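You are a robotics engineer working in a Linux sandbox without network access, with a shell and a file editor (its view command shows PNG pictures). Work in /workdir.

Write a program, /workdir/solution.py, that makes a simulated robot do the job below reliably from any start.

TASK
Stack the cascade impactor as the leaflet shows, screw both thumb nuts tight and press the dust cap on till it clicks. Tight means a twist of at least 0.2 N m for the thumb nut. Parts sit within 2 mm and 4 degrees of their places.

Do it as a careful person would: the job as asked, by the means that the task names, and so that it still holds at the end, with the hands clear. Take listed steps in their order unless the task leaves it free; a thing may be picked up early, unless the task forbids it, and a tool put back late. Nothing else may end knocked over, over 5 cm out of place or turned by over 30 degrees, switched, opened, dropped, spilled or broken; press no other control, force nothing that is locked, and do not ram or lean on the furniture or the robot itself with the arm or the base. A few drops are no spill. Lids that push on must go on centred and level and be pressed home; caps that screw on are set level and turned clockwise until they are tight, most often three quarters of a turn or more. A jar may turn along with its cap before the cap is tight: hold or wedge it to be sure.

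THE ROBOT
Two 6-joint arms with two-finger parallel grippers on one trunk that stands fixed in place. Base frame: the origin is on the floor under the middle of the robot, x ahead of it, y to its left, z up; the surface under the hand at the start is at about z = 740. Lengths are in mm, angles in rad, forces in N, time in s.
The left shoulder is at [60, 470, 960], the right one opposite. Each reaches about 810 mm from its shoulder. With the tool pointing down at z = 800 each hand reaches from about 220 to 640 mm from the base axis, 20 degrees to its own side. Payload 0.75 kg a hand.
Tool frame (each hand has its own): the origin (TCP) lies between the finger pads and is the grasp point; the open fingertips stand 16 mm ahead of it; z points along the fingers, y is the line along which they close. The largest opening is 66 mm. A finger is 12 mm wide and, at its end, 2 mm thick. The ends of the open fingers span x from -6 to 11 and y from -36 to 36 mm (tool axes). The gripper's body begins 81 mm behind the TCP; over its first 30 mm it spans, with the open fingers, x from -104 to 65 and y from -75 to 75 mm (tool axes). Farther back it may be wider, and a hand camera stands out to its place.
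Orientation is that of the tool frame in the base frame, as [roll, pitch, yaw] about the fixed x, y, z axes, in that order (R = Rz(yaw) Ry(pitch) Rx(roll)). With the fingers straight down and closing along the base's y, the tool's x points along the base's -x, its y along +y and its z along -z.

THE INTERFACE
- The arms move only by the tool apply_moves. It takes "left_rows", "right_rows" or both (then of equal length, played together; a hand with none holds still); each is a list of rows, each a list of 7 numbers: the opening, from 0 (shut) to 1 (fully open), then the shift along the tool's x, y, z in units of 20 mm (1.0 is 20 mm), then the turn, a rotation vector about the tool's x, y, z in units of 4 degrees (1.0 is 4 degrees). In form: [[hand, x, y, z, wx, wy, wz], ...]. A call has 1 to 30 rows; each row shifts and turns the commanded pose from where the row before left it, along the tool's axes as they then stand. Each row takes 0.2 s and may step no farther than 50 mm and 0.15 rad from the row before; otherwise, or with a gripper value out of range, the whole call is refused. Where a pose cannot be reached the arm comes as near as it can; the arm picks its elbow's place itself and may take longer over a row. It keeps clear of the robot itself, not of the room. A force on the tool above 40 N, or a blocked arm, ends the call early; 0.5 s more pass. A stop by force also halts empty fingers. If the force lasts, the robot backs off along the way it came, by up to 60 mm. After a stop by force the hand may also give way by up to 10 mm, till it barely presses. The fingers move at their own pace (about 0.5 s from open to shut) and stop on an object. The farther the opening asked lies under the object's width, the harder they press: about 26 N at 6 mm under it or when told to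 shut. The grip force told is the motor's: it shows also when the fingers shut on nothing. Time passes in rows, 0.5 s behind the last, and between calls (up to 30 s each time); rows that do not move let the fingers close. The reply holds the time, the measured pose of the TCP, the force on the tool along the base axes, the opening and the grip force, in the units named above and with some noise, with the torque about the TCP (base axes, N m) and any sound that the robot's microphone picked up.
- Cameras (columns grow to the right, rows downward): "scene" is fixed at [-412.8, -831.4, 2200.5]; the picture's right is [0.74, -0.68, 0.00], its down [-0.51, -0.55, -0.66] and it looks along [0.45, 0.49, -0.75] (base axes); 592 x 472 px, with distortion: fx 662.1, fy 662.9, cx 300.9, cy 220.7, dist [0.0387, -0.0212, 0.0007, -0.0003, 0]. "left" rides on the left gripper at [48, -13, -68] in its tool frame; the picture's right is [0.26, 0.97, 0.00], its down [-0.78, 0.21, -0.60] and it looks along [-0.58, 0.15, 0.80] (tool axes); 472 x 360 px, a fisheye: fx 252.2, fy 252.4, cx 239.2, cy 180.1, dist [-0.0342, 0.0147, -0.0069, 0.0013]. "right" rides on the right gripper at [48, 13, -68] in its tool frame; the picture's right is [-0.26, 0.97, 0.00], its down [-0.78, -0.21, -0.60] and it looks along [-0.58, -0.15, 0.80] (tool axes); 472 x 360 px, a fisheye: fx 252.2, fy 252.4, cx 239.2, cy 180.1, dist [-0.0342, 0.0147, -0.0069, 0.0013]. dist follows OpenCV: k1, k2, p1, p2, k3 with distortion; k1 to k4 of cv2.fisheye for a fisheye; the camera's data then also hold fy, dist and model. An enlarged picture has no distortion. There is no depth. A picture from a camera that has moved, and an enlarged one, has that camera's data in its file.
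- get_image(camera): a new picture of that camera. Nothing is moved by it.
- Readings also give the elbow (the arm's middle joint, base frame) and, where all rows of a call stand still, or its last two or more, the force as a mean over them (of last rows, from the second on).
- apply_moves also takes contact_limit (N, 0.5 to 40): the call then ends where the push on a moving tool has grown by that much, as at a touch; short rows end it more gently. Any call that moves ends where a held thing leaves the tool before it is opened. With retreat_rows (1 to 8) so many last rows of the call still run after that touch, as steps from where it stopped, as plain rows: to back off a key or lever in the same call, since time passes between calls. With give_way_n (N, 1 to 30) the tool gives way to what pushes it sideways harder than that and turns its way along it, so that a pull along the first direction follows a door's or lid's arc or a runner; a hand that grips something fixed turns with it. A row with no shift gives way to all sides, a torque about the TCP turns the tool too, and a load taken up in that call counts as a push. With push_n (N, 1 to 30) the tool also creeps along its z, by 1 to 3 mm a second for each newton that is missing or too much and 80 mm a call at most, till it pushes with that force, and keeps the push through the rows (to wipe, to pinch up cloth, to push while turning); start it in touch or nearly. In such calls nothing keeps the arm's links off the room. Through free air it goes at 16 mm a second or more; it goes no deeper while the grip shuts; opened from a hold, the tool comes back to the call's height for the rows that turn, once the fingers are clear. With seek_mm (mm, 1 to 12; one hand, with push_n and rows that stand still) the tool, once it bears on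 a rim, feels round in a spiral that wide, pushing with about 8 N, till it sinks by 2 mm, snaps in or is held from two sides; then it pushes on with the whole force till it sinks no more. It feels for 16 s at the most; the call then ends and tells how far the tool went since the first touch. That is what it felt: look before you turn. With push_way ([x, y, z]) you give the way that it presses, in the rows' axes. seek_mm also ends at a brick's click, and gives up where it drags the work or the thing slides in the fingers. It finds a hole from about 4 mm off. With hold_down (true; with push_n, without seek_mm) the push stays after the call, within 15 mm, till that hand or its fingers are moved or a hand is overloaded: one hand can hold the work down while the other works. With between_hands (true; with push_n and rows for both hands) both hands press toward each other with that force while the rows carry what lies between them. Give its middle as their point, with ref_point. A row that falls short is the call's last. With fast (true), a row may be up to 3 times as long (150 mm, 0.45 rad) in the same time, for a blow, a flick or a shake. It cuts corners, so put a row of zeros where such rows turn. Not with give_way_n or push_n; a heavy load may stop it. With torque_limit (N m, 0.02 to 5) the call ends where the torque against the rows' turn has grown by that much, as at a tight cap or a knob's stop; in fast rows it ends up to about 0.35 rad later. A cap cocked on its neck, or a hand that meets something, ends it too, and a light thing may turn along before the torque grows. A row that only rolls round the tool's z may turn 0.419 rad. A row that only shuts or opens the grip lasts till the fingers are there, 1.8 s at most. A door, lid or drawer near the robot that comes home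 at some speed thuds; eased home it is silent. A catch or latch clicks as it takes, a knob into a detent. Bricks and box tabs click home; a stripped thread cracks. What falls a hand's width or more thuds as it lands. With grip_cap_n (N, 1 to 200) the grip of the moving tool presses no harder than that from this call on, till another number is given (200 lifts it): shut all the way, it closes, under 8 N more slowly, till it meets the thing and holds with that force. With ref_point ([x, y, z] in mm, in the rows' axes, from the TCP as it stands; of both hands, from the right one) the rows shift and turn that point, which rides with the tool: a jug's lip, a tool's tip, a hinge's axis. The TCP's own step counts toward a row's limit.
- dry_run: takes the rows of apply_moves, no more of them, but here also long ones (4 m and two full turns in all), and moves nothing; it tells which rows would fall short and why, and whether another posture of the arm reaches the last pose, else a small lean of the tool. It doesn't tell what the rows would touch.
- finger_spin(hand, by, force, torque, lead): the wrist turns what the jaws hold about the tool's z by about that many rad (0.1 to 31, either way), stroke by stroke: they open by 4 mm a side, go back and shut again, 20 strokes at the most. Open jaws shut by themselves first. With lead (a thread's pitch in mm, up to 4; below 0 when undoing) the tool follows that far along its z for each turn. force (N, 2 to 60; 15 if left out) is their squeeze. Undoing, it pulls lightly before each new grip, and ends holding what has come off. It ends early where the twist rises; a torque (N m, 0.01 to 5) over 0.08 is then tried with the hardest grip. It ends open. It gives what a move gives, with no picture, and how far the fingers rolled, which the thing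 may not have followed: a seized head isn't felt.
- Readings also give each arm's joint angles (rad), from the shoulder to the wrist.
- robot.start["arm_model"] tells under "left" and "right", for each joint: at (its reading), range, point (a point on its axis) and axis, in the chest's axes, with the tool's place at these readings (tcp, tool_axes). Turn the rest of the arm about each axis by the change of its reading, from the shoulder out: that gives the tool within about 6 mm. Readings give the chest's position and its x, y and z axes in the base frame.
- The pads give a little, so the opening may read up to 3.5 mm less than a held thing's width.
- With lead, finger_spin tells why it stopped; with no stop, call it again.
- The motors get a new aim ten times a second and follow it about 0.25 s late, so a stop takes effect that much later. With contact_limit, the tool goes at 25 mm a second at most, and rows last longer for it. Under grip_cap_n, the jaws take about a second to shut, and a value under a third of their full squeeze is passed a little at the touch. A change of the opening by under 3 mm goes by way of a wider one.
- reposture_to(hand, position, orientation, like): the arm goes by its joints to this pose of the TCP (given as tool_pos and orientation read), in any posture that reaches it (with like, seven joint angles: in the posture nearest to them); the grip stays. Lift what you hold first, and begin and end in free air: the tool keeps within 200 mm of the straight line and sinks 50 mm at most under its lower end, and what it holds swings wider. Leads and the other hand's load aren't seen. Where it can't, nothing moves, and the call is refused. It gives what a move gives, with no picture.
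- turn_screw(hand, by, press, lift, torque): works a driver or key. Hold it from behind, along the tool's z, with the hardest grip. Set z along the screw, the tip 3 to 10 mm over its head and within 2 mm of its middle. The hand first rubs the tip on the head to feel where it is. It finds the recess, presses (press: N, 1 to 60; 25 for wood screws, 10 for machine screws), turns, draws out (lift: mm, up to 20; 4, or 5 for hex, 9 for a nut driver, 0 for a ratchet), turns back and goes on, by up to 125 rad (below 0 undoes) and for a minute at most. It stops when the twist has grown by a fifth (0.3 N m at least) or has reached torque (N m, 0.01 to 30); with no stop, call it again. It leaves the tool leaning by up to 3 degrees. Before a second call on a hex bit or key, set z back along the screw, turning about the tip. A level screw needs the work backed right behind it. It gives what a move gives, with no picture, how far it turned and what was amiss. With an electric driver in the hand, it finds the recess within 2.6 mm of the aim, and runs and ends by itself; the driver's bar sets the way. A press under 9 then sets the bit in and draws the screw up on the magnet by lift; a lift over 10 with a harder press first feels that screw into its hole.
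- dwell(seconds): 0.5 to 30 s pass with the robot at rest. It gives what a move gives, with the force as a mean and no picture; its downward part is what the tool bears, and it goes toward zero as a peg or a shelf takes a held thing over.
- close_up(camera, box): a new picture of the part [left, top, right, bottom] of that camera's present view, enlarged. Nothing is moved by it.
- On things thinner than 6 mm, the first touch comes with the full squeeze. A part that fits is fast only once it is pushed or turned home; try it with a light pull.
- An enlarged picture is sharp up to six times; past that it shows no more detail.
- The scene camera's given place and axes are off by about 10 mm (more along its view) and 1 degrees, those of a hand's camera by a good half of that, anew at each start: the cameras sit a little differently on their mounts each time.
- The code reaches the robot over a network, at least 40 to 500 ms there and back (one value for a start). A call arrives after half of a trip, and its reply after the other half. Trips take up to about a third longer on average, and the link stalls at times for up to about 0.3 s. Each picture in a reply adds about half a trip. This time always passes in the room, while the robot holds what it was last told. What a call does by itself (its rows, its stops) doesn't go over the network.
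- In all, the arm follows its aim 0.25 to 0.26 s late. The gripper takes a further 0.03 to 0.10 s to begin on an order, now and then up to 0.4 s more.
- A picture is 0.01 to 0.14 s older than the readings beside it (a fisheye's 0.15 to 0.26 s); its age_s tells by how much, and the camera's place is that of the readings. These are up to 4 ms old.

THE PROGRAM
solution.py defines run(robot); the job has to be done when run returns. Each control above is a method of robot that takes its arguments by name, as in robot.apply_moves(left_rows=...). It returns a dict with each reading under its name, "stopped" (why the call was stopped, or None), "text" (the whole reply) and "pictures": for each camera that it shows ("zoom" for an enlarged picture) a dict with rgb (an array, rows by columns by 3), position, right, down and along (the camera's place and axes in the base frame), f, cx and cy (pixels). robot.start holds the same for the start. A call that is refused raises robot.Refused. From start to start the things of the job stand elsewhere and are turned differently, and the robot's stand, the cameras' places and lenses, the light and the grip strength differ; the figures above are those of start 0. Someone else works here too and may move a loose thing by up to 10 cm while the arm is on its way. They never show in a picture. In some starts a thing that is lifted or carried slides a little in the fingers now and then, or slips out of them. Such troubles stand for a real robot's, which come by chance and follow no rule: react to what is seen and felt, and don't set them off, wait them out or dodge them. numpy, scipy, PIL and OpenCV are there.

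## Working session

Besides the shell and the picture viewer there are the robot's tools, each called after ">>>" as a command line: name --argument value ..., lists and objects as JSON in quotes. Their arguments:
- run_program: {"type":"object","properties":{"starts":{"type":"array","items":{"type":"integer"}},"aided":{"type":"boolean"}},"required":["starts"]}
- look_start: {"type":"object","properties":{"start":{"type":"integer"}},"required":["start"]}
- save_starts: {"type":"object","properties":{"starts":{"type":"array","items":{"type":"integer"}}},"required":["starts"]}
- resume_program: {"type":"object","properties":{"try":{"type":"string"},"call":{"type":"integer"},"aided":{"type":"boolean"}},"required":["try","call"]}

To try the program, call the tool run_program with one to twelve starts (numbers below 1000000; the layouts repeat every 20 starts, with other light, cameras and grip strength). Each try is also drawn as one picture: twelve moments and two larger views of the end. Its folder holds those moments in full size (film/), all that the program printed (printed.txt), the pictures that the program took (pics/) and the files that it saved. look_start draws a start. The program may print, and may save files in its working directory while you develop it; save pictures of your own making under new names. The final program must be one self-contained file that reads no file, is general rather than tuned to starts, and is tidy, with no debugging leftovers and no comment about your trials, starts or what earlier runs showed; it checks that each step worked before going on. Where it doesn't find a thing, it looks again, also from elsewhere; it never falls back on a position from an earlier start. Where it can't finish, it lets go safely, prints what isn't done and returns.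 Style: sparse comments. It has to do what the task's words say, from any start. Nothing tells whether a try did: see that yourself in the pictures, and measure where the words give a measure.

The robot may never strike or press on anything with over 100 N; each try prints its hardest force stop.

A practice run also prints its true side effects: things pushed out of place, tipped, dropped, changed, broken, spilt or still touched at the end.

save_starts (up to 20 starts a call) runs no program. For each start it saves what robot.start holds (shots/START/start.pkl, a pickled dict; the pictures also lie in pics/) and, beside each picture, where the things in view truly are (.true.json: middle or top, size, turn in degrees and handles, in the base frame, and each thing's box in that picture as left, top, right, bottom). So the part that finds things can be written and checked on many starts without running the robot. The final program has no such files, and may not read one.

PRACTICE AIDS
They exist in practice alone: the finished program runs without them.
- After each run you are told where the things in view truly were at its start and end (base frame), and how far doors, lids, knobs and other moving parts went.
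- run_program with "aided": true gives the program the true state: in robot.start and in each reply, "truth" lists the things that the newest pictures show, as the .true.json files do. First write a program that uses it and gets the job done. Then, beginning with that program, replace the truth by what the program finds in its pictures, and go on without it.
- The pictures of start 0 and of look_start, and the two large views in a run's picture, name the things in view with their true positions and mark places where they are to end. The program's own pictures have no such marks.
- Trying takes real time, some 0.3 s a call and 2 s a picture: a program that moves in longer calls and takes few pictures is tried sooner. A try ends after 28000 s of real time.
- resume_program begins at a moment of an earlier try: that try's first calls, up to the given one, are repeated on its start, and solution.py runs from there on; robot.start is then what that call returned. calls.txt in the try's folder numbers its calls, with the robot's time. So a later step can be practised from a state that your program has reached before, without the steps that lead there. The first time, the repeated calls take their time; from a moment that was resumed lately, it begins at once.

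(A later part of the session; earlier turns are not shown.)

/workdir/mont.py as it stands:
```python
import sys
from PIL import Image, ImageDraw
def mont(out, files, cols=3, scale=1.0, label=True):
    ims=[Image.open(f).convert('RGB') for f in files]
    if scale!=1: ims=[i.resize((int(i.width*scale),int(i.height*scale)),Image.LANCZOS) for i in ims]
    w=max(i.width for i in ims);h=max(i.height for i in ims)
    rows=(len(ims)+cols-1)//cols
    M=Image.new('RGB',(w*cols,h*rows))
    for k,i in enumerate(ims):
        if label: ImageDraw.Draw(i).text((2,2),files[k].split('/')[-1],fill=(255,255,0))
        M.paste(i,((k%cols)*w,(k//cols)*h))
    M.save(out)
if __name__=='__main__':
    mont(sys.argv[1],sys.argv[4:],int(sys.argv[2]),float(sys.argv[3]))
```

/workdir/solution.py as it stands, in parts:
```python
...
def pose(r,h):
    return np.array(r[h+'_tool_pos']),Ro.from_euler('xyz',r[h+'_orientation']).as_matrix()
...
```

```bash
cd /workdir; ls runs/003_start8; head -72 runs/003_start8/printed.txt; python3 mont.py tmp/a.png 3 1 $(ls runs/003_start8/pics/*zoom*.png | sed -n '1p;3p;5p') $(ls runs/003_start8/pics/*zoom*.png | sed -n '2p;4p;6p')
```

```text
calls.txt
film
film.png
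log.pkl
pics
printed.txt
solution.py
/workdir/runs/003_start8 True
[ 380. -200.  900.] err [-1.9 -0.6  0.9] [0.1 0.5 0.1] [-3.4, -3.0, 0.7] None 2.0 [] 0.7
time_s: 2.0
left_tool_pos: [316.6, 157.4, 1088.4]
left_orientation: [3.13, -0.009, 3.14]
left_ft_force: [-0.8, 0.6, 0.0]
left_ft_torque: [-0.01, 0.03, -0.01]
left_finger_gap: 66.1
left_finger_force: 0.1
left_joint angles: [0.883, 0.175, 0.0, 1.251, 0.0, 1.731, 0.881]
left_elbow: [130.0, 384.0, 1244.9]
right_tool_pos: [378.1, -200.6, 900.9]
right_orientation: [-2.893, -0.009, 2.759]
right_ft_force: [-3.4, -3.0, 0.7]
right_ft_torque: [-0.03, 0.1, -0.05]
right_finger_gap: 66.1
right_finger_force: 0.1
right_joint angles: [0.749, 0.445, 0.0, 1.504, -0.098, 1.424, 1.154]
right_elbow: [194.1, -346.0, 1204.8]
right joints allow a turn about the tool's z of: [1.745, -4.189]
chest position: [-0.0, -0.1, 959.8]
chest axes: [[1.0, 0.0, 0.0], [0.0, 1.0, 0.0], [0.0, 0.0, 1.0]]
[ 380. -200.  900.] err [-1.8 -0.9  0.4] [-0.   0.4  0. ] [-4.1, -3.0, 0.1] None 2.7 [] 0.4
[ 380. -200.  900.] err [-1.6 -0.7  0.5] [-0.   0.4  0. ] [-3.6, -4.0, 0.3] None 3.5 [] 0.3
[ 380. -200.  900.] err [-1.  -0.6  0.3] [-0.1  0.4  0.4] [-2.0, -3.3, -1.0] None 6.9 [] 1.1
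[ 380. -200.  900.] err [-0.6 -0.2  0.4] [-0.   0.1 -0.4] [-0.3, -0.3, 0.9] None 10.3 [] 1.1
[ 380. -200.  900.] err [-0.5 -0.2  0.7] [-0.   0.2 -0.2] [-1.5, -1.1, 1.1] None 13.4 [] 1.1
[ 380. -200.  850.] err [-0.6  1.  -5.1] [-0.4  0.9  0.4] [5.8, 2.8, -2.3] None 16.2 [] 1.3
[ 381. -200.  850.] err [-2.   0.5 -4.6] [-0.4  0.8  0.3] [3.1, 2.9, -1.5] None 17.0 [] 0.4
[ 382. -200.  850.] err [-2.6 -0.1 -4.4] [-0.4  0.8  0.2] [1.7, 1.4, -0.8] None 17.7 [] 0.4
[ 383. -200.  850.] err [-3.5 -0.1 -4.3] [-0.4  0.8  0.2] [0.2, 0.4, -0.7] None 18.5 [] 0.4
[ 384. -200.  850.] err [-3.8 -0.5 -4.1] [-0.4  0.8  0.1] [-1.3, -1.1, -1.6] None 19.3 [] 0.6
[ 385. -200.  850.] err [-4.1 -0.2 -3.9] [-0.3  0.7  0.1] [-2.1, -1.5, -1.2] None 20.1 [] 0.3
[ 386. -200.  850.] err [-4.3  0.  -3. ] [-0.2  0.7  0.1] [-1.5, -2.6, -0.6] None 20.8 [] 0.3
[ 385. -200.  850.] err [-3.2  0.1 -2.8] [-0.2  0.6  0.1] [-1.7, -0.9, -2.3] None 21.6 [] 0.3
[ 384. -200.  850.] err [-2.1  0.2 -2.7] [-0.2  0.6  0.1] [-1.3, -0.4, -0.8] None 22.4 [] 0.4
[ 383. -200.  850.] err [-1.   0.2 -2.6] [-0.2  0.6  0.1] [1.9, 2.4, -0.4] None 23.1 [] 0.4
[ 382. -200.  850.] err [ 0.1  0.3 -2.6] [-0.2  0.6  0.1] [2.1, 1.5, 0.7] None 23.9 [] 0.3
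[ 381. -200.  850.] err [ 0.7  0.  -3.2] [-0.2  0.6  0. ] [4.4, 3.3, 0.0] None 24.7 [] 0.6
[ 380. -200.  850.] err [ 1.  -0.4 -3.4] [-0.2  0.7  0. ] [4.1, 3.9, -0.3] None 25.5 [] 0.4
[ 379. -200.  850.] err [ 1.1  0.  -3.8] [-0.2  0.7  0. ] [4.0, 3.9, -0.3] None 26.2 [] 0.3
[ 378. -200.  850.] err [ 0.4 -0.7 -5.2] [-0.4  0.9 -0.1] [4.9, 4.1, -2.0] None 27.0 [] 0.4
[ 377. -200.  850.] err [ 0.9 -1.1 -5.3] [-0.4  0.9 -0.1] [5.0, 3.4, -2.0] None 27.8 [] 0.3
[ 376. -200.  850.] err [ 0.4 -1.1 -5.3] [-0.4  0.9 -0.1] [5.0, 3.7, -1.4] None 28.5 [] 0.3
[ 377. -200.  850.] err [-0.7 -1.1 -5.3] [-0.4  0.9 -0.1] [4.5, 3.1, -2.1] None 29.3 [] 0.3
[ 378. -200.  850.] err [-1.7 -1.1 -5.2] [-0.4  0.9 -0.1] [0.0, -0.1, -1.8] None 30.1 [] 0.6
[ 379. -200.  850.] err [-2.6 -1.  -5. ] [-0.4  0.9 -0.1] [-0.2, -0.1, -2.1] None 30.8 [] 0.4
[ 380. -200.  850.] err [-3.6 -0.9 -4.8] [-0.4  0.9 -0.1] [-1.2, -0.8, -1.9] None 31.6 [] 0.3
[ 380. -199.  850.] err [-3.1 -1.5 -4.2] [-0.4  0.8 -0.1] [-2.7, -1.5, -1.5] None 32.4 [] 0.4
[ 380. -198.  850.] err [-3.  -2.4 -4. ] [-0.3  0.8 -0.1] [-1.8, -0.7, -1.5] None 33.2 [] 0.5
[ 380. -197.  850.] err [-1.9 -2.5 -2.8] [-0.2  0.7 -0.1] [-2.1, -1.9, -2.1] None 34.0 [] 0.4
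[ 380. -196.  850.] err [-1.  -2.5 -1.4] [-0.1  0.6 -0.1] [-2.6, -2.5, -1.1] None 34.7 [] 0.4
[ 380. -195.  850.] err [-1.4 -2.8 -1.3] [-0.1  0.5 -0.1] [-3.3, -1.9, -0.5] None 35.5 [] 0.6
[ 380. -194.  850.] err [-1.1 -2.6 -0.7] [ 0.   0.4 -0.1] [-2.9, -3.9, -0.3] None 36.2 [] 0.4
[ 380. -195.  850.] err [-1.  -1.4 -0.5] [ 0.   0.4 -0.1] [-1.2, -1.2, -0.4] None 37.0 [] 0.4
[ 380. -196.  850.] err [-1.  -0.3 -0.5] [ 0.   0.4 -0.1] [-2.0, -1.0, -1.6] None 37.8 [] 0.4
[ 380. -197.  850.] err [-0.9  0.7 -0.4] [ 0.   0.4 -0.1] [0.3, 0.7, 0.6] None 38.6 [] 0.3
[ 380. -198.  850.] err [-0.7  1.3 -0.4] [ 0.   0.4 -0. ] [1.2, 1.6, -0.5] None 39.3 [] 0.4
[ 380. -199.  850.] err [-0.7  2.2 -0.5] [ 0.   0.4 -0. ] [2.0, 1.1, 0.2] None 40.1 [] 0.3
[ 380. -200.  850.] err [ 0.   2.5 -0.6] [0.1 0.4 0. ] [3.1, 3.4, -0.6] None 40.9 [] 0.6
[ 380. -201.  850.] err [-0.6  2.8 -1.5] [-0.   0.4  0. ] [2.7, 3.0, 0.0] None 41.7 [] 0.3
[ 380. -202.  850.] err [ 0.   3.  -1.6] [-0.   0.5  0. ] [2.8, 3.4, -0.2] None 42.4 [] 0.3
[ 380. -203.  850.] err [-0.7  2.4 -2.6] [-0.1  0.6  0.1] [3.4, 3.4, -0.4] None 43.2 [] 0.4
[ 380. -204.  850.] err [-0.9  2.2 -3.4] [-0.2  0.7  0.1] [3.9, 3.2, -0.5] None 44.0 [] 0.3
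[ 380. -203.  850.] err [-1.1  0.7 -3.7] [-0.2  0.7  0.1] [2.5, 2.2, 0.4] None 44.8 [] 0.3
[ 380. -202.  850.] err [-1.1 -0.3 -3.6] [-0.2  0.7  0.1] [0.3, -0.2, -1.2] None 45.5 [] 0.3
[ 380. -201.  850.] err [-1.  -1.2 -3.5] [-0.2  0.7  0. ] [-0.4, -1.3, -1.4] None 46.3 [] 0.6
[ 380. -200.  850.] err [-1.3 -1.5 -3.7] [-0.2  0.7 -0.1] [-1.4, -1.8, -0.7] None 47.1 [] 0.3
[ 380. -200.  851.] err [-1.6 -1.7 -4.5] [-0.2  0.8 -0.1] [-0.6, -1.6, -1.5] None 47.8 [] 0.3
[ 380. -200.  852.] err [-2.  -1.8 -5.3] [-0.3  0.8 -0.1] [-0.8, 0.2, -2.2] None 48.6 [] 0.3
[ 380. -200.  853.] err [-2.3 -1.9 -6.1] [-0.4  0.9 -0.1] [0.1, -0.1, -1.2] None 49.4 [] 0.3
[ 380. -200.  854.] err [-2.8 -2.3 -6.8] [-0.5  1.1 -0.1] [-0.3, -0.8, -3.2] None 50.2 [] 0.3
```

View /workdir/tmp/a.png

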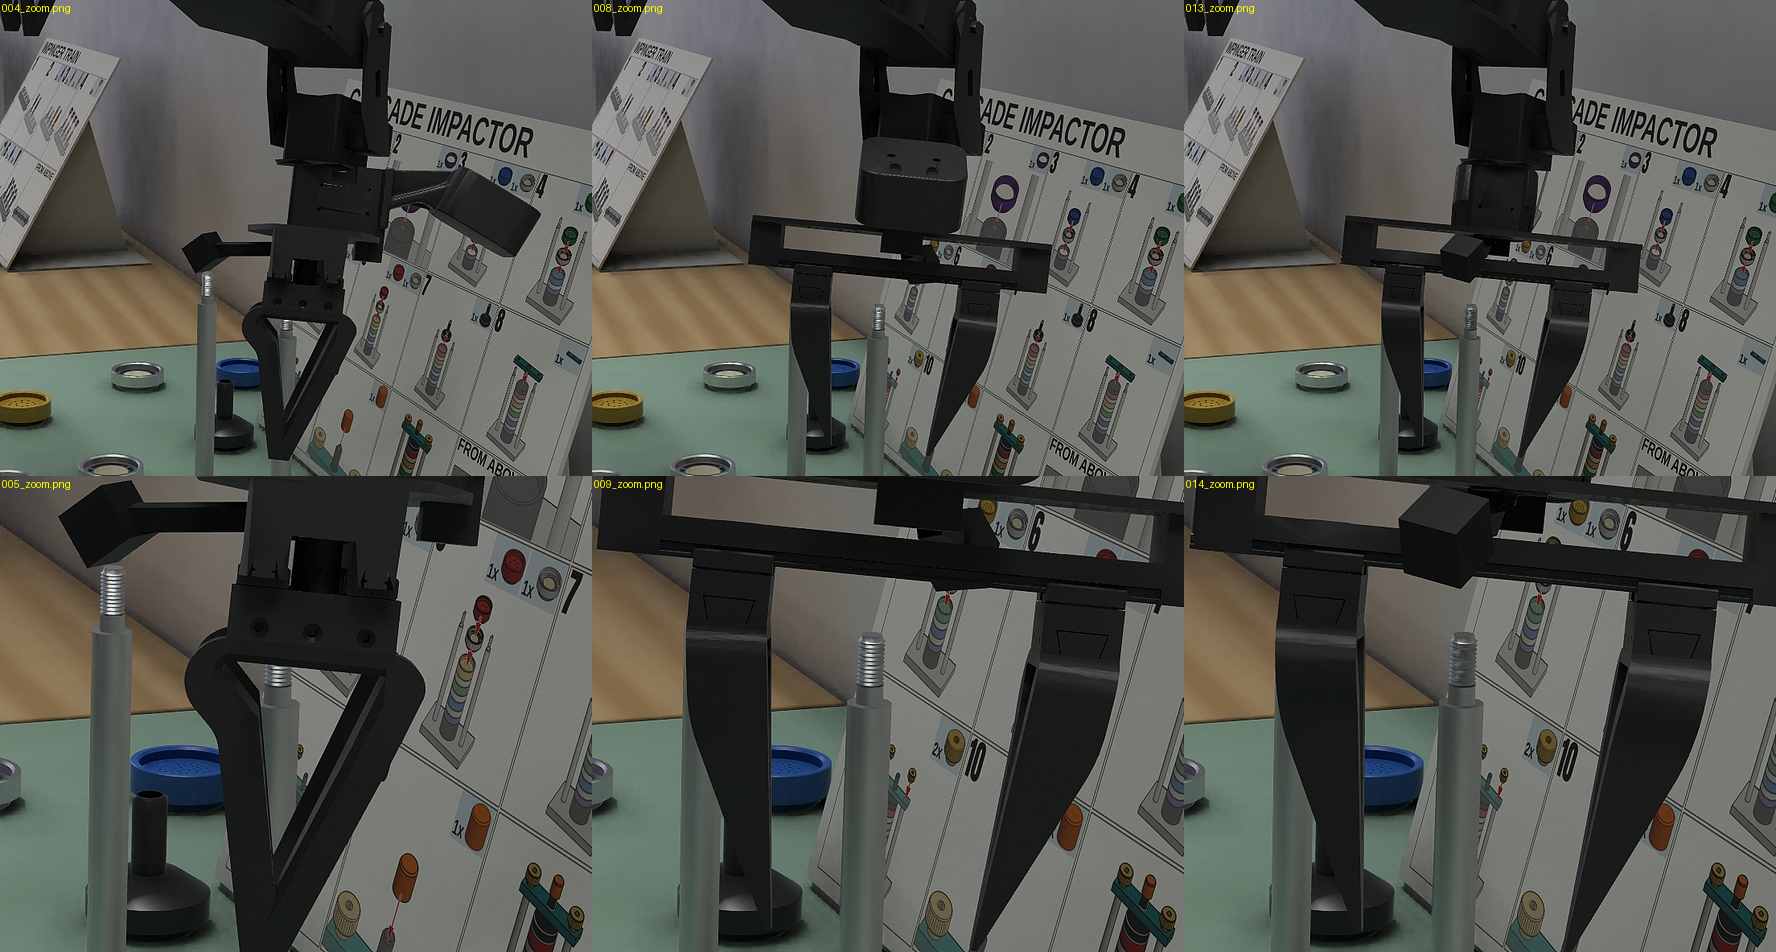

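```bash
cd /workdir; mkdir -p src; cat > src/a_geom.py <<'E'
import numpy as np
from scipy.spatial.transform import Rotation

UP = np.array([0.0, 0.0, 1.0])


def rot(v):
    return Rotation.from_rotvec(v).as_matrix()


def rotvec(R):
    return Rotation.from_matrix(R).as_rotvec()


def unit(v):
    v = np.asarray(v, float)
    return v / np.maximum(np.linalg.norm(v, axis=-1, keepdims=True), 1e-12)


def frame(R=None, p=(0, 0, 0)):
    T = np.eye(4)
    if R is not None:
        T[:3, :3] = R
    T[:3, 3] = p
    return T


def inv(T):
    return frame(T[:3, :3].T, -T[:3, :3].T @ T[:3, 3])


def apply(T, P):
    return np.asarray(P, float) @ T[:3, :3].T + T[:3, 3]
E
cat > tmp/j.py <<'E'
import pickle,sys
sys.path.insert(0,'src')
from a_geom import *
np.set_printoptions(precision=2,suppress=True,linewidth=200)
def fk(M,q):
    T=np.eye(4);ax=[];pt=[]
    for i in range(7):
        a=np.array(M['axis'][i]);p=np.array(M['point'][i])
        ax.append(T[:3,:3]@a);pt.append(apply(T,p))
        R=rot(unit(a)*(q[i]-M['at'][i]))
        T=T@frame(R,p-R@p)
    T=T@frame(np.array(M['tool_axes']).T,M['tcp'])
    return T,np.array(ax),np.array(pt)
for s in (0,8):
  S=pickle.load(open(f'shots/{s}/start.pkl','rb'))
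  for h in ('left','right'):
    M=S['arm_model'][h]
    print(h,np.array(M['tool_axes']).round(4).tolist(),Rotation.from_euler('xyz',S[h+'_orientation']).as_matrix().round(4).tolist())
    T,ax,pt=fk(M,np.zeros(7));print(T[:3].tolist() if 0 else T[:3].round(3).tolist(),ax.round(3).tolist(),pt.round(1).tolist())
L=[l for l in pickle.load(open('runs/003_start8/log.pkl','rb')) if isinstance(l,tuple)]
def ik(M,T,q):
    q=np.array(q,float)
    for i in range(10):
        F,ax,pt=fk(M,q)
        J=np.r_[np.cross(ax,F[:3,3]-pt).T,ax.T*200]
        e=np.r_[T[:3,3]-F[:3,3],200*rotvec(T[:3,:3]@F[:3,:3].T)]
        q+=np.linalg.lstsq(J,e,rcond=None)[0]
    return q
for p,R,r in L:
    q=np.array(r['right_joint angles'])
    C=frame(np.array(r['chest axes']).T,r['chest position'])
    qc=ik(M,inv(frame(None,[0,0,960]))@frame(R,p),q)
    qm=ik(M,inv(frame(None,[0,0,960]))@frame(Rotation.from_euler('xyz',r['right_orientation']).as_matrix(),r['right_tool_pos']),q)
    k=[0,1,3,4,5,6]
    print(p,(qc[k]*1000).round(0),((qm-qc)[k]*1000).round(1),((qm-q)[k]*1000).round(0))
E
python3 tmp/j.py
```

```text
left [[-1.0, 0.003, 0.0067], [0.0031, 0.9999, 0.0133], [-0.0067, 0.0134, -0.9999]] [[-1.0, 0.0017, -0.007], [0.0016, 0.9999, 0.0136], [0.007, 0.0136, -0.9999]]
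[[1.0, 0.001, -0.001, 119.445], [-0.001, 1.0, -0.0, 470.028], [0.001, 0.0, 1.0, 799.743]] [[0.0, 0.0, -1.0], [0.0, 1.0, 0.0], [0.0, 0.0, 0.0], [0.0, 1.0, 0.0], [0.0, 0.0, -1.0], [0.0, 1.0, 0.0], [0.0, 0.0, -1.0]] [[60.0, 470.0, -48.0], [60.0, 470.0, 0.0], [60.0, 470.0, 0.0], [119.5, 470.0, 300.0], [119.4, 470.0, 500.1], [119.5, 470.0, 600.0], [119.5, 470.0, 704.7]]
right [[-0.9999, -0.0055, 0.0091], [-0.0056, 1.0, -0.0082], [-0.009, -0.0083, -0.9999]] [[-0.9999, -0.0057, -0.009], [-0.0056, 0.9999, -0.0086], [0.009, -0.0086, -0.9999]]
[[1.0, -0.001, -0.001, 119.401], [0.001, 1.0, -0.0, -469.898], [0.001, -0.0, 1.0, 799.723]] [[0.0, 0.0, 1.0], [0.0, 1.0, 0.0], [0.0, 0.0, 0.0], [0.0, 1.0, -0.0], [-0.0, 0.0, 1.0], [-0.0, 1.0, -0.0], [-0.0, -0.0, 1.0]] [[60.0, -470.0, -48.1], [60.0, -470.0, 0.0], [60.0, -470.0, 0.0], [119.5, -470.0, 300.0], [119.5, -470.0, 500.0], [119.5, -470.0, 600.0], [119.5, -470.0, 704.7]]
left [[-1.0, 0.0018, 0.0095], [0.0019, 0.9999, 0.0129], [-0.0095, 0.0129, -0.9999]] [[-1.0, 0.0017, -0.009], [0.0016, 0.9999, 0.0116], [0.009, 0.0116, -0.9999]]
[[1.0, 0.001, -0.001, 119.491], [-0.001, 1.0, -0.0, 470.006], [0.001, -0.0, 1.0, 799.738]] [[0.0, 0.0, -1.0], [-0.0, 1.0, 0.0], [0.0, 0.0, 0.0], [-0.0, 1.0, -0.0], [0.0, 0.0, -1.0], [-0.0, 1.0, 0.0], [0.0, 0.0, -1.0]] [[60.0, 470.0, -48.0], [60.0, 470.0, 0.0], [60.0, 470.0, 0.0], [119.5, 470.0, 300.0], [119.6, 470.0, 500.1], [119.6, 469.9, 600.0], [119.6, 470.0, 704.7]]
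right [[-1.0, -0.0034, 0.0078], [-0.0035, 0.9999, -0.0142], [-0.0078, -0.0142, -0.9999]] [[-1.0, -0.0037, -0.007], [-0.0036, 0.9999, -0.0136], [0.007, -0.0136, -0.9999]]
[[1.0, -0.001, -0.001, 119.506], [0.001, 1.0, -0.0, -469.999], [0.001, 0.0, 1.0, 799.838]] [[0.0, 0.0, 1.0], [0.0, 1.0, 0.0], [0.0, 0.0, 0.0], [0.0, 1.0, -0.0], [0.0, -0.0, 1.0], [-0.0, 1.0, 0.0], [0.0, -0.0, 1.0]] [[60.0, -470.0, -48.1], [60.0, -470.0, 0.0], [60.0, -470.0, 0.0], [119.6, -470.0, 300.0], [119.6, -470.0, 500.0], [119.6, -470.0, 600.0], [119.6, -470.0, 704.8]]
[ 380. -200.  900.] [ 750.  448. 1502. -104. 1417. 1161.] [-1.  -3.   2.2  6.6  6.3 -5.5] [ 0. -0.  0.  1. -1.  1.]
[ 380. -200.  900.] [ 750.  448. 1502. -104. 1417. 1161.] [-0.8 -2.6  3.6  4.6  4.9 -3.4] [ 0. -2.  1. -1. -0.  0.]
[ 380. -200.  900.] [ 750.  448. 1502. -104. 1417. 1161.] [-0.8 -1.9  2.   4.6  5.7 -3.4] [ 0. -1.  1. -1.  1.  0.]
[ 380. -200.  900.] [ 750.  447. 1502. -104. 1416. 2732.] [-0.6 -0.3  0.2  2.6  5.5 -8.8] [ 1.  0.  1. -1. -0.  2.]
[ 380. -200.  900.] [ 750.  448. 1502. -104. 1417. 1161.] [-0.6 -0.5 -0.4  2.6  3.6  5. ] [ 0.  0.  0. -0. -0. -0.]
[ 380. -200.  900.] [ 750.  448. 1501. -105. 1418. -410.] [-1.  -0.1 -2.   3.1  5.5  1.6] [ 0.  1.  0. -1.  1. -0.]
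[ 380. -200.  850.] [ 701.  387. 1768.    1.  987.  699.] [  0.3  18.8 -11.1   6.2   8.8  -9.8] [-1. -1.  1.  2. -1. -1.]
[ 381. -200.  850.] [ 699.  389. 1764.    1.  988.  698.] [ 2.1 13.2 -3.8  4.7  5.5 -6.1] [-1. -0.  1.  0. -1. -1.]
[ 382. -200.  850.] [ 698.  391. 1761.    1.  990.  696.] [ 1.9 10.6 -0.1  4.7  4.5 -4.3] [-0. -1.  2.  0. -1. -1.]
[ 383. -200.  850.] [ 696.  394. 1757.    1.  991.  695.] [ 3.3  8.5  3.   4.7  3.5 -2.9] [-1. -1.  1.  0. -0. -1.]
[ 384. -200.  850.] [ 695.  396. 1754.    1.  993.  693.] [ 3.   6.8  5.1  4.7  3.1 -1.2] [-0. -1. -0.  0.  1. -1.]
[ 385. -200.  850.] [ 693.  398. 1750.    1.  994.  692.] [4.3 5.1 7.1 4.1 0.6 0.4] [ 1. -0. -1. -0. -0.  1.]
[ 386. -200.  850.] [ 692.  400. 1747.    1.  996.  690.] [ 4.2  2.7  7.5  5.9  1.3 -0.6] [-0. -0.  0.  1. -0. -1.]
[ 385. -200.  850.] [ 693.  398. 1750.    1.  994.  692.] [ 3.3  4.   4.5  4.3  1.5 -0.7] [ 0. -1.  1. -0. -1.  0.]
[ 384. -200.  850.] [ 695.  396. 1754.    1.  993.  693.] [ 1.8  6.3  0.3  4.3  3.5 -2.2] [ 0. -1.  2. -0. -1.  0.]
[ 383. -200.  850.] [ 696.  394. 1757.    1.  991.  695.] [ 0.2  8.4 -3.7  4.3  5.3 -3.8] [ 0. -1.  2. -0. -0.  0.]
[ 382. -200.  850.] [ 698.  391. 1761.    1.  990.  696.] [-1.3 10.9 -7.9  4.3  7.  -5.3] [ 0. -1.  1. -0. -0.  0.]
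[ 381. -200.  850.] [ 699.  389. 1764.    1.  988.  698.] [-2.8 12.7 -8.5  4.4  5.8 -5.6] [ 0.  1. -0. -0. -1.  1.]
[ 380. -200.  850.] [ 701.  387. 1768.    1.  987.  699.] [-4.6 13.8 -9.6  5.9  7.3 -8.3] [ 0.  0.  0.  1. -1.  0.]
[ 379. -200.  850.] [ 702.  385. 1771.    1.  986.  701.] [ -4.1  15.5 -10.7   5.9   6.7  -7.8] [ 0. -0.  2.  2. -1. -2.]
[ 378. -200.  850.] [ 704.  383. 1775.    1.  984.  703.] [-4.4 18.1 -9.4  6.3  7.8 -6.4] [-1.  0.  0.  2. -1.  0.]
[ 377. -200.  850.] [ 705.  381. 1778.    1.  983.  704.] [-5.9 18.6 -9.8  6.3  7.7 -7.9] [-1. -0.  0.  2. -0.  0.]
[ 376. -200.  850.] [ 707.  379. 1782.    1.  981.  706.] [-5.2 17.6 -8.   6.4  6.9 -7.2] [-0.  1.  1.  2.  0. -2.]
[ 377. -200.  850.] [ 705.  381. 1778.    1.  983.  704.] [-3.5 15.3 -4.2  6.4  5.4 -5.5] [-0.  0.  1.  2.  0. -1.]
[ 378. -200.  850.] [ 704.  383. 1775.    1.  984.  703.] [-1.9 13.  -0.9  6.4  4.3 -3.9] [-0.  0.  1. -0.  0. -1.]
[ 379. -200.  850.] [ 702.  385. 1771.    1.  986.  701.] [-0.4 11.   1.8  6.4  3.7 -2.4] [-0.  0.  0. -0.  1. -1.]
[ 380. -200.  850.] [ 701.  387. 1768.    1.  987.  699.] [ 1.4  8.7  4.8  6.4  3.  -0.6] [ 0. -0. -0. -0. -0.  1.]
[ 380. -199.  850.] [ 703.  389. 1765.    1.  988.  701.] [ 0.1  6.7  5.6  4.8  2.6 -1. ] [ 1. -0.  0. -2. -0.  2.]
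[ 380. -198.  850.] [ 704.  391. 1762.    1.  989.  703.] [-2.4  4.3  8.9  6.6  0.4 -4.5] [ 0. -1.  1.  0. -1.  1.]
[ 380. -197.  850.] [ 706.  393. 1759.    1.  991.  705.] [-4.   3.   6.3  6.   2.2 -5.7] [ 0. -0.  0. -0. -0.  1.]
[ 380. -196.  850.] [ 708.  394. 1756.    1.  992.  707.] [-5.5  0.7  4.4  6.3  3.5 -7.3] [-0. -1.  1. -0.  0. -1.]
[ 380. -195.  850.] [ 710.  396. 1753.    1.  993.  709.] [-4.8 -1.7  8.   4.7  0.8 -5.8] [ 0. -1.  2. -2. -1.  1.]
[ 380. -194.  850.] [ 712.  398. 1750.    1.  994.  710.] [-5.3 -2.9  7.7  5.8  0.3 -6.9] [-1. -1.  2. -1. -1.  0.]
[ 380. -195.  850.] [ 710.  396. 1753.    1.  993.  709.] [-3.3 -0.9  3.5  5.8  2.4 -4.9] [-0. -1.  0. -1. -2.  1.]
[ 380. -196.  850.] [ 708.  394. 1756.    1.  992.  707.] [-1.3  1.1  0.2  5.8  3.8 -2.9] [-0. -1.  0. -1. -1.  1.]
[ 380. -197.  850.] [ 706.  393. 1759.    1.  991.  705.] [ 0.3  2.9 -3.2  5.8  5.4 -1.2] [-0. -1. -0. -1. -1.  1.]
[ 380. -198.  850.] [ 704.  391. 1762.    1.  989.  703.] [ 1.1  4.3 -5.7  5.8  6.4 -1.4] [ 1. -1.  0. -1. -1. -0.]
[ 380. -199.  850.] [ 703.  389. 1765.    1.  988.  701.] [ 2.8  6.1 -8.2  5.8  7.2  0.2] [ 0. -1.  1. -1.  0. -1.]
[ 380. -200.  850.] [ 701.  387. 1768.    1.  987.  699.] [  1.8   7.9 -10.7   6.8   7.2  -2.3] [-0. -1. -1.  0. -1. -1.]
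[ 380. -201.  850.] [ 699.  386. 1771.    1.  986.  698.] [ 4.1  9.5 -9.9  4.9  6.1  1. ] [ 0. -1.  2. -2. -1.  1.]
[ 380. -202.  850.] [ 697.  384. 1774.    1.  985.  696.] [  2.9  12.1 -13.9   6.4   9.   -1. ] [ 0.  2. -1. -0.  3. -0.]
[ 380. -203.  850.] [ 695.  382. 1777.    1.  983.  694.] [  3.   12.2 -10.    6.2   6.5  -2. ] [ 0.  0.  1. -0. -1. -1.]
[ 380. -204.  850.] [ 693.  380. 1779.    1.  982.  692.] [  3.1  14.4 -10.5   5.9   7.6  -1.8] [ 1.  1. -1. -1. -0. -1.]
[ 380. -203.  850.] [ 695.  382. 1777.    1.  983.  694.] [ 0.6 11.9 -5.1  5.9  4.7 -4.3] [ 1. -0. -1. -1.  0.  1.]
[ 380. -202.  850.] [ 697.  384. 1774.    1.  985.  696.] [-1.2 10.  -2.3  5.9  3.8 -6.1] [ 1. -0. -1. -1.  0.  1.]
[ 380. -201.  850.] [ 699.  386. 1771.    1.  986.  698.] [-3.   8.5 -0.1  5.9  3.2 -6.7] [ 1.  0. -1. -0.  1. -0.]
[ 380. -200.  850.] [ 701.  387. 1768.    1.  987.  699.] [-3.1  7.7  2.   6.   1.8 -4.9] [-0.  1. -0. -0.  1. -0.]
[ 380. -200.  851.] [ 701.  385. 1767.    1.  990.  699.] [-3.6  9.   3.1  7.5  1.  -6.2] [-1.  0. -0.  1. -0. -2.]
[ 380. -200.  852.] [ 701.  384. 1766.    1.  993.  699.] [-2.5 10.1  4.4  5.7 -0.2 -4.1] [ 0. -0.  0. -1. -1.  0.]
[ 380. -200.  853.] [ 701.  382. 1765.    1.  995.  699.] [-2.1 12.2  4.   5.4  0.9 -3.5] [ 1.  0. -1. -1. -1.  1.]
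[ 380. -200.  854.] [ 701.  380. 1764.    1.  998.  699.] [-2.6 13.4  5.   6.7  1.7 -4.8] [ 0. -0.  1.  0. -0. -0.]
[ 380. -200.  855.] [ 701.  378. 1763.    1. 1001.  699.] [-2.6 15.   5.1  6.7  0.  -4.8] [ 0.  0. -0.  0.  1. -0.]
[ 380. -200.  856.] [ 701.  377. 1762.    1. 1004.  699.] [-2.2 16.7  5.4  6.4  0.8 -4.3] [ 1.  0. -1.  0.  1.  0.]
[ 380. -200.  855.] [ 701.  378. 1763.    1. 1001.  699.] [-1.6 14.   4.8  4.9  2.6 -2.8] [ 1. -1.  1. -1. -0.  2.]
[ 380. -200.  854.] [ 701.  380. 1764.    1.  998.  699.] [-2.3 11.5  4.1  6.7  4.5 -4.4] [ 1. -1.  2.  0. -1.  0.]
[ 380. -200.  853.] [ 701.  382. 1765.    1.  995.  699.] [-2.2 10.1  1.6  6.7  8.4 -4.4] [ 1. -1.  0.  0. -0.  0.]
[ 380. -200.  852.] [ 701.  384. 1766.    1.  993.  699.] [-3.4  7.9  1.3  7.   8.1 -5.7] [-1. -1.  1.  1. -1. -1.]
[ 380. -200.  851.] [ 701.  385. 1767.    1.  990.  699.] [-3.8  5.9  0.2  8.   9.1 -6.6] [-1. -2.  1.  2. -1. -2.]
[ 380. -200.  850.] [ 701.  387. 1768.    1.  987.  699.] [-2.1  4.1 -1.3  7.   6.6 -4.3] [ 1. -2.  0.  1. -1.  0.]
[ 380. -200.  849.] [ 701.  389. 1769.    1.  984.  699.] [-1.7  2.3 -2.2  6.4  7.2 -3.6] [ 1. -2.  1. -0. -2.  1.]
[ 380. -200.  848.] [ 701.  391. 1770.    1.  981.  699.] [-1.9  0.7 -3.5  6.4 10.1 -3.8] [ 1. -1.  0. -0.  1.  1.]
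[ 380. -200.  847.] [ 701.  393. 1771.    1.  979.  699.] [-1.6 -1.8 -3.8  5.6  5.6 -3.1] [ 1. -2.  1. -1. -2.  1.]
[ 380. -200.  846.] [ 701.  395. 1772.    1.  976.  699.] [-1.6 -3.5 -4.6  5.6  8.1 -3.1] [ 1. -2.  1. -1. -2.  1.]
[ 380. -200.  847.] [ 701.  393. 1771.    1.  979.  699.] [-1.5 -1.7 -3.2  5.6  4.9 -3. ] [ 1. -2.  1. -1. -2.  1.]
[ 380. -200.  848.] [ 701.  391. 1770.    1.  981.  699.] [-2.1  1.  -3.7  7.2  4.2 -4.4] [ 1. -1.  0.  1.  2.  0.]
[ 380. -200.  849.] [ 701.  389. 1769.    1.  984.  699.] [-1.9  2.8 -2.3  7.2  1.  -4.3] [ 1. -1.  0.  1. -1.  0.]
[ 380. -200.  850.] [ 701.  387. 1768.    1.  987.  699.] [-1.1  4.3 -0.8  5.3 -0.7 -2.5] [ 2. -1.  1. -1.  0.  2.]
```

```bash
cd /workdir
cat > tmp/r.py <<'E'
import json,numpy as np,pickle
TR={}
for s in range(20):
    T={}
    for c in ('scene','left','right'):
        for t in json.load(open(f'shots/{s}/pics/000_{c}.true.json'))['things']:
            T[(t['name'],tuple(t['centre']))]=t
    T=list(T.values());TR[s]=T
    b=[t for t in T if t['name']=='impactor base'][0]
    c=np.array(b['centre'][:2]);a=np.radians(b['yaw']);u=np.array([np.cos(a),np.sin(a)]);n=np.array([-u[1],u[0]])
    L=np.array([60,470]);R=np.array([60,-470])
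    d=lambda p:(int(np.linalg.norm(p-L)),int(np.linalg.norm(p-R)))
    if n[0]<0:n=-n
    o=' '.join(t['name'].split()[0][:3]+str(min(d(np.array(t['centre'][:2]))))+('L' if t['centre'][1]>0 else 'R') for t in T if t['name'][:3] in('thu','dus','yok','inl'))
    far=max(min(d(np.array(t['centre'][:2]))) for t in T if t['name'] not in('leaflet','impactor base'))
    P=np.array([t['centre'][:2] for t in T if t['name'] not in('leaflet','impactor base')])
    print(s,c,int(np.degrees(np.arctan2(n[1],n[0]))),'ctr',d(c),'rods',d(c+47*u),d(c-47*u),'wrist',d(c-150*n),d(c+150*n),o,far,P[:,0].min())
pickle.dump(TR,open('tmp/truth.pkl','wb'))
E
python3 tmp/r.py
```

```text
0 [441.  63.] 2 ctr (557, 655) rods (593, 618) (523, 693) wrist (472, 576) (665, 756) inl368L yok495R thu433R thu312R dus468R 522 264.0
1 [396. -98.] 79 ctr (659, 501) rods (692, 527) (629, 478) wrist (778, 380) (556, 634) inl488L yok400R thu350R thu283R dus425R 606 250.0
2 [378.  24.] -63 ctr (547, 587) rods (542, 547) (556, 628) wrist (400, 675) (696, 528) inl473L yok438L thu393R thu446R dus440R 473 210.0
3 [434. -97.] 0 ctr (679, 528) rods (718, 496) (640, 562) wrist (609, 435) (772, 643) inl400L yok461R thu499R thu352R dus486R 577 254.0
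4 [507. -69.] 1 ctr (700, 600) rods (737, 570) (664, 632) wrist (617, 496) (802, 720) inl548L yok546L thu504R thu529R dus393R 617 362.0
5 [497.  -2.] -8 ctr (643, 640) rods (673, 601) (615, 679) wrist (533, 570) (766, 734) inl558L yok497L thu364R thu473R dus441R 558 317.0
6 [506.  61.] 79 ctr (605, 693) rods (565, 671) (645, 717) wrist (695, 566) (542, 827) inl397L yok562L thu469R thu540R dus625R 648 360.0
7 [422.  72.] 81 ctr (538, 651) rods (575, 672) (502, 633) wrist (642, 519) (459, 790) inl281L yok421L thu401R thu323R dus502R 570 252.0
8 [415. -28.] 11 ctr (611, 566) rods (569, 598) (654, 537) wrist (566, 462) (687, 688) inl504L yok526L thu243R thu426R dus405R 561 253.0
9 [403. -23.] 8 ctr (600, 563) rods (558, 596) (643, 532) wrist (551, 466) (679, 680) inl493R yok447R thu358R thu450R dus500R 500 281.0
10 [460. -80.] 0 ctr (680, 558) rods (718, 526) (642, 592) wrist (604, 463) (777, 674) inl604L yok539R thu343R thu446R dus374R 604 311.0
11 [393. -24.] 19 ctr (595, 556) rods (641, 531) (550, 584) wrist (575, 440) (650, 685) inl527L yok490L thu558R thu432R dus240R 561 257.0
12 [423. -27.] 85 ctr (615, 572) rods (585, 547) (647, 600) wrist (735, 456) (512, 701) inl548L yok360R thu367R thu496R dus490R 548 285.0
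13 [410.  20.] 0 ctr (570, 602) rods (607, 564) (533, 640) wrist (492, 529) (672, 700) inl511L yok514L thu627R thu464R dus281R 627 282.0
14 [404.  26.] 34 ctr (561, 603) rods (608, 588) (514, 622) wrist (571, 466) (590, 745) inl482L yok455R thu461R thu448R dus524R 561 241.0
15 [454. -31.] 16 ctr (637, 589) rods (681, 566) (594, 616) wrist (597, 469) (707, 721) inl535L yok502L thu621R thu403R dus522L 621 311.0
16 [ 423. -100.] -68 ctr (675, 518) rods (685, 561) (668, 475) wrist (528, 594) (823, 478) inl455L yok454L thu529R thu311R dus515R 579 292.0
17 [479. -62.] -1 ctr (677, 584) rods (713, 551) (642, 619) wrist (591, 493) (782, 697) inl618L yok463R thu557L thu434R dus364R 618 313.0
18 [517.   1.] 3 ctr (654, 656) rods (690, 625) (620, 689) wrist (567, 555) (762, 772) inl542L yok538L thu437R thu335R dus478R 587 340.0
19 [434. -11.] 3 ctr (609, 592) rods (648, 558) (570, 627) wrist (540, 501) (703, 703) inl503L yok520L thu426R thu356R dus632L 632 291.0
```

```bash
cd /workdir; python3 mont.py tmp/a.png 4 0.75 $(for i in 9 10 11 12 13 14 15 16 17 18 19; do echo shots/$i/pics/000_scene.png; done)
```

```text
(no output)
```

View /workdir/tmp/a.png

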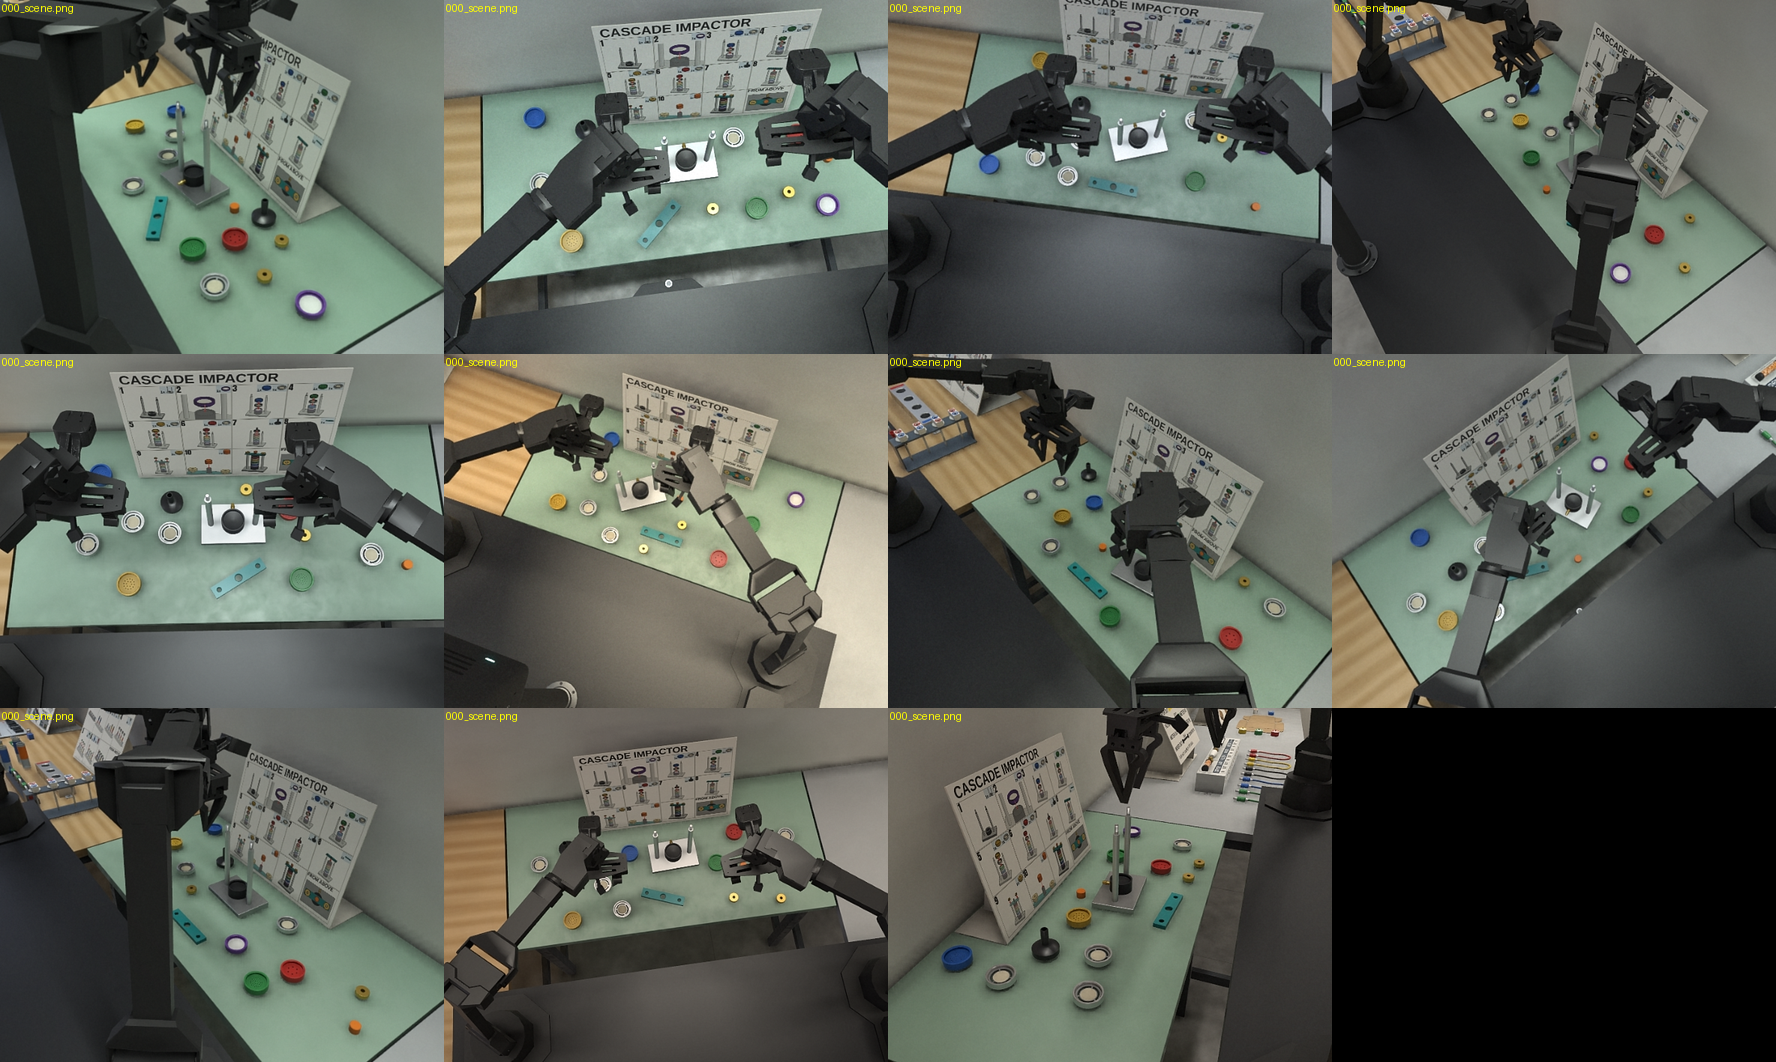

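```bash
cd /workdir
cat > src/b_cam.py <<'E'
from a_geom import *
import cv2


class View:
    """A picture with its lens; points are in the camera's frame (x right, y down, z ahead)."""

    def __init__(self, pic):
        self.rgb = np.ascontiguousarray(pic['rgb'], np.uint8)
        self.h, self.w = self.rgb.shape[:2]
        self.f = np.array([pic['f'], pic.get('fy', pic['f'])], float)
        self.c = np.array([pic['cx'], pic['cy']], float)
        self.model = pic.get('model')
        self.dist = np.array(pic.get('dist', np.zeros(5)), float)
        self.told = frame(rot(rotvec(np.c_[pic['right'], pic['down'], pic['along']])), pic['position'])
        self.pose = self.told

    def project(self, P):
        P = np.asarray(P, float)
        k = self.dist
        if self.model == 'fisheye':
            r = np.maximum(np.hypot(P[..., 0], P[..., 1]), 1e-9)
            t = np.minimum(np.arctan2(r, P[..., 2]), 1.6)
            s = t * t
            m = P[..., :2] * (t * (1 + s * (k[0] + s * (k[1] + s * (k[2] + s * k[3])))) / r)[..., None]
        else:
            m = P[..., :2] / np.maximum(P[..., 2:], 1.0)
            if self.model == 'radial':
                s = np.minimum((m * m).sum(-1, keepdims=True), 1.0)
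                m = m * (1 + s * (k[0] + s * (k[1] + s * k[4])))
        return m * self.f + self.c

    def ray(self, uv):
        m = (np.asarray(uv, float) - self.c) / self.f
        d = np.maximum(np.linalg.norm(m, axis=-1, keepdims=True), 1e-9)
        k, t = self.dist, d
        if self.model == 'fisheye':
            for _ in range(6):
                s = t * t
                t = d / (1 + s * (k[0] + s * (k[1] + s * (k[2] + s * k[3]))))
            return np.concatenate([m / d * np.sin(t), np.cos(t)], -1)
        if self.model == 'radial':
            for _ in range(6):
                s = t * t
                t = d / (1 + s * (k[0] + s * (k[1] + s * k[4])))
        return unit(np.concatenate([m / d * t, np.ones_like(d)], -1))

    def pixel(self, P):
        return self.project(apply(inv(self.pose), P))

    def on_level(self, uv, z):
        d = self.ray(uv) @ self.pose[:3, :3].T
        return self.pose[:3, 3] + d * ((z - self.pose[2, 3]) / np.minimum(d[..., 2:], -1e-3))
E
cat > dev.py <<'E'
import sys,json,pickle,glob,os
sys.path.insert(0,'/workdir/src')
import numpy as np, cv2
from PIL import Image
np.set_printoptions(precision=2,suppress=True,linewidth=200)
def loadpic(f):
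    d=json.load(open(f[:-4]+'.json'));d['rgb']=np.array(Image.open(f).convert('RGB'));return d
TR=pickle.load(open('/workdir/tmp/truth.pkl','rb'))
def grid(ims,cols,out):
    h=max(i.shape[0] for i in ims);w=max(i.shape[1] for i in ims)
    M=np.zeros((h*((len(ims)+cols-1)//cols),w*cols,3),np.uint8)
    for k,i in enumerate(ims):
        if i.ndim==2:i=np.dstack([i]*3)
        M[k//cols*h:k//cols*h+i.shape[0],k%cols*w:k%cols*w+i.shape[1]]=i
    Image.fromarray(M).save(out)
E
cat > tmp/g.py <<'E'
import sys;sys.path.insert(0,'/workdir')
from dev import *
from b_cam import *
V=lambda s:View(loadpic(f'shots/{s}/pics/000_scene.png'))
for s,uv in ((6,[[100,356],[500,357]]),(8,[[90,165],[205,470]]),(1,[[0,245],[590,385]]),(0,[[100,140],[425,440]])):
    print(s,[(z,V(s).on_level(uv,z)[:,:2].round(0).tolist()) for z in (800,833,881)])
for s,foot,top in ((1,[[236,128],[463,182]],[[228,8],[489,65]]),(6,[[179,155],[380,155]],[[167,57],[393,59]])):
    print([t['centre'] for t in TR[s] if t['name']=='leaflet'],V(s).on_level(foot,740),V(s).on_level(top,1036))
print(V(6).on_level([[86,107],[494,107],[508,300],[62,300]],740))
print(V(1).on_level([[135,52],[578,165],[535,370],[62,245]],740))
E
python3 tmp/g.py
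```

```text
6 [(800, [[166.0, 336.0], [172.0, -451.0]]), (833, [[163.0, 326.0], [169.0, -442.0]]), (881, [[160.0, 312.0], [166.0, -428.0]])]
8 [(800, [[137.0, 626.0], [188.0, -444.0]]), (833, [[136.0, 481.0], [181.0, -482.0]]), (881, [[135.0, 269.0], [173.0, -538.0]])]
1 [(800, [[170.0, 479.0], [196.0, -620.0]]), (833, [[167.0, 459.0], [192.0, -604.0]]), (881, [[163.0, 430.0], [187.0, -580.0]])]
0 [(800, [[179.0, 749.0], [188.0, -574.0]]), (833, [[165.0, 712.0], [174.0, -580.0]]), (881, [[145.0, 657.0], [154.0, -589.0]])]
[[583.0, -80.0, 888.0]] [[ 536.82  133.96  740.  ]
 [ 537.67 -355.19  740.  ]] [[ 612.    133.23 1036.  ]
 [ 614.71 -295.25 1036.  ]]
[[683.0, -13.0, 888.0]] [[ 612.88  218.32  740.  ]
 [ 617.54 -232.71  740.  ]] [[ 689.94  192.15 1036.  ]
 [ 690.3  -223.94 1036.  ]]
[[ 727.12  436.76  740.  ]
 [ 736.71 -495.21  740.  ]
 [ 293.97 -494.49  740.  ]
 [ 284.68  444.09  740.  ]]
[[ 655.49  400.85  740.  ]
 [ 633.52 -578.06  740.  ]
 [ 202.65 -548.85  740.  ]
 [ 204.9   397.46  740.  ]]
```

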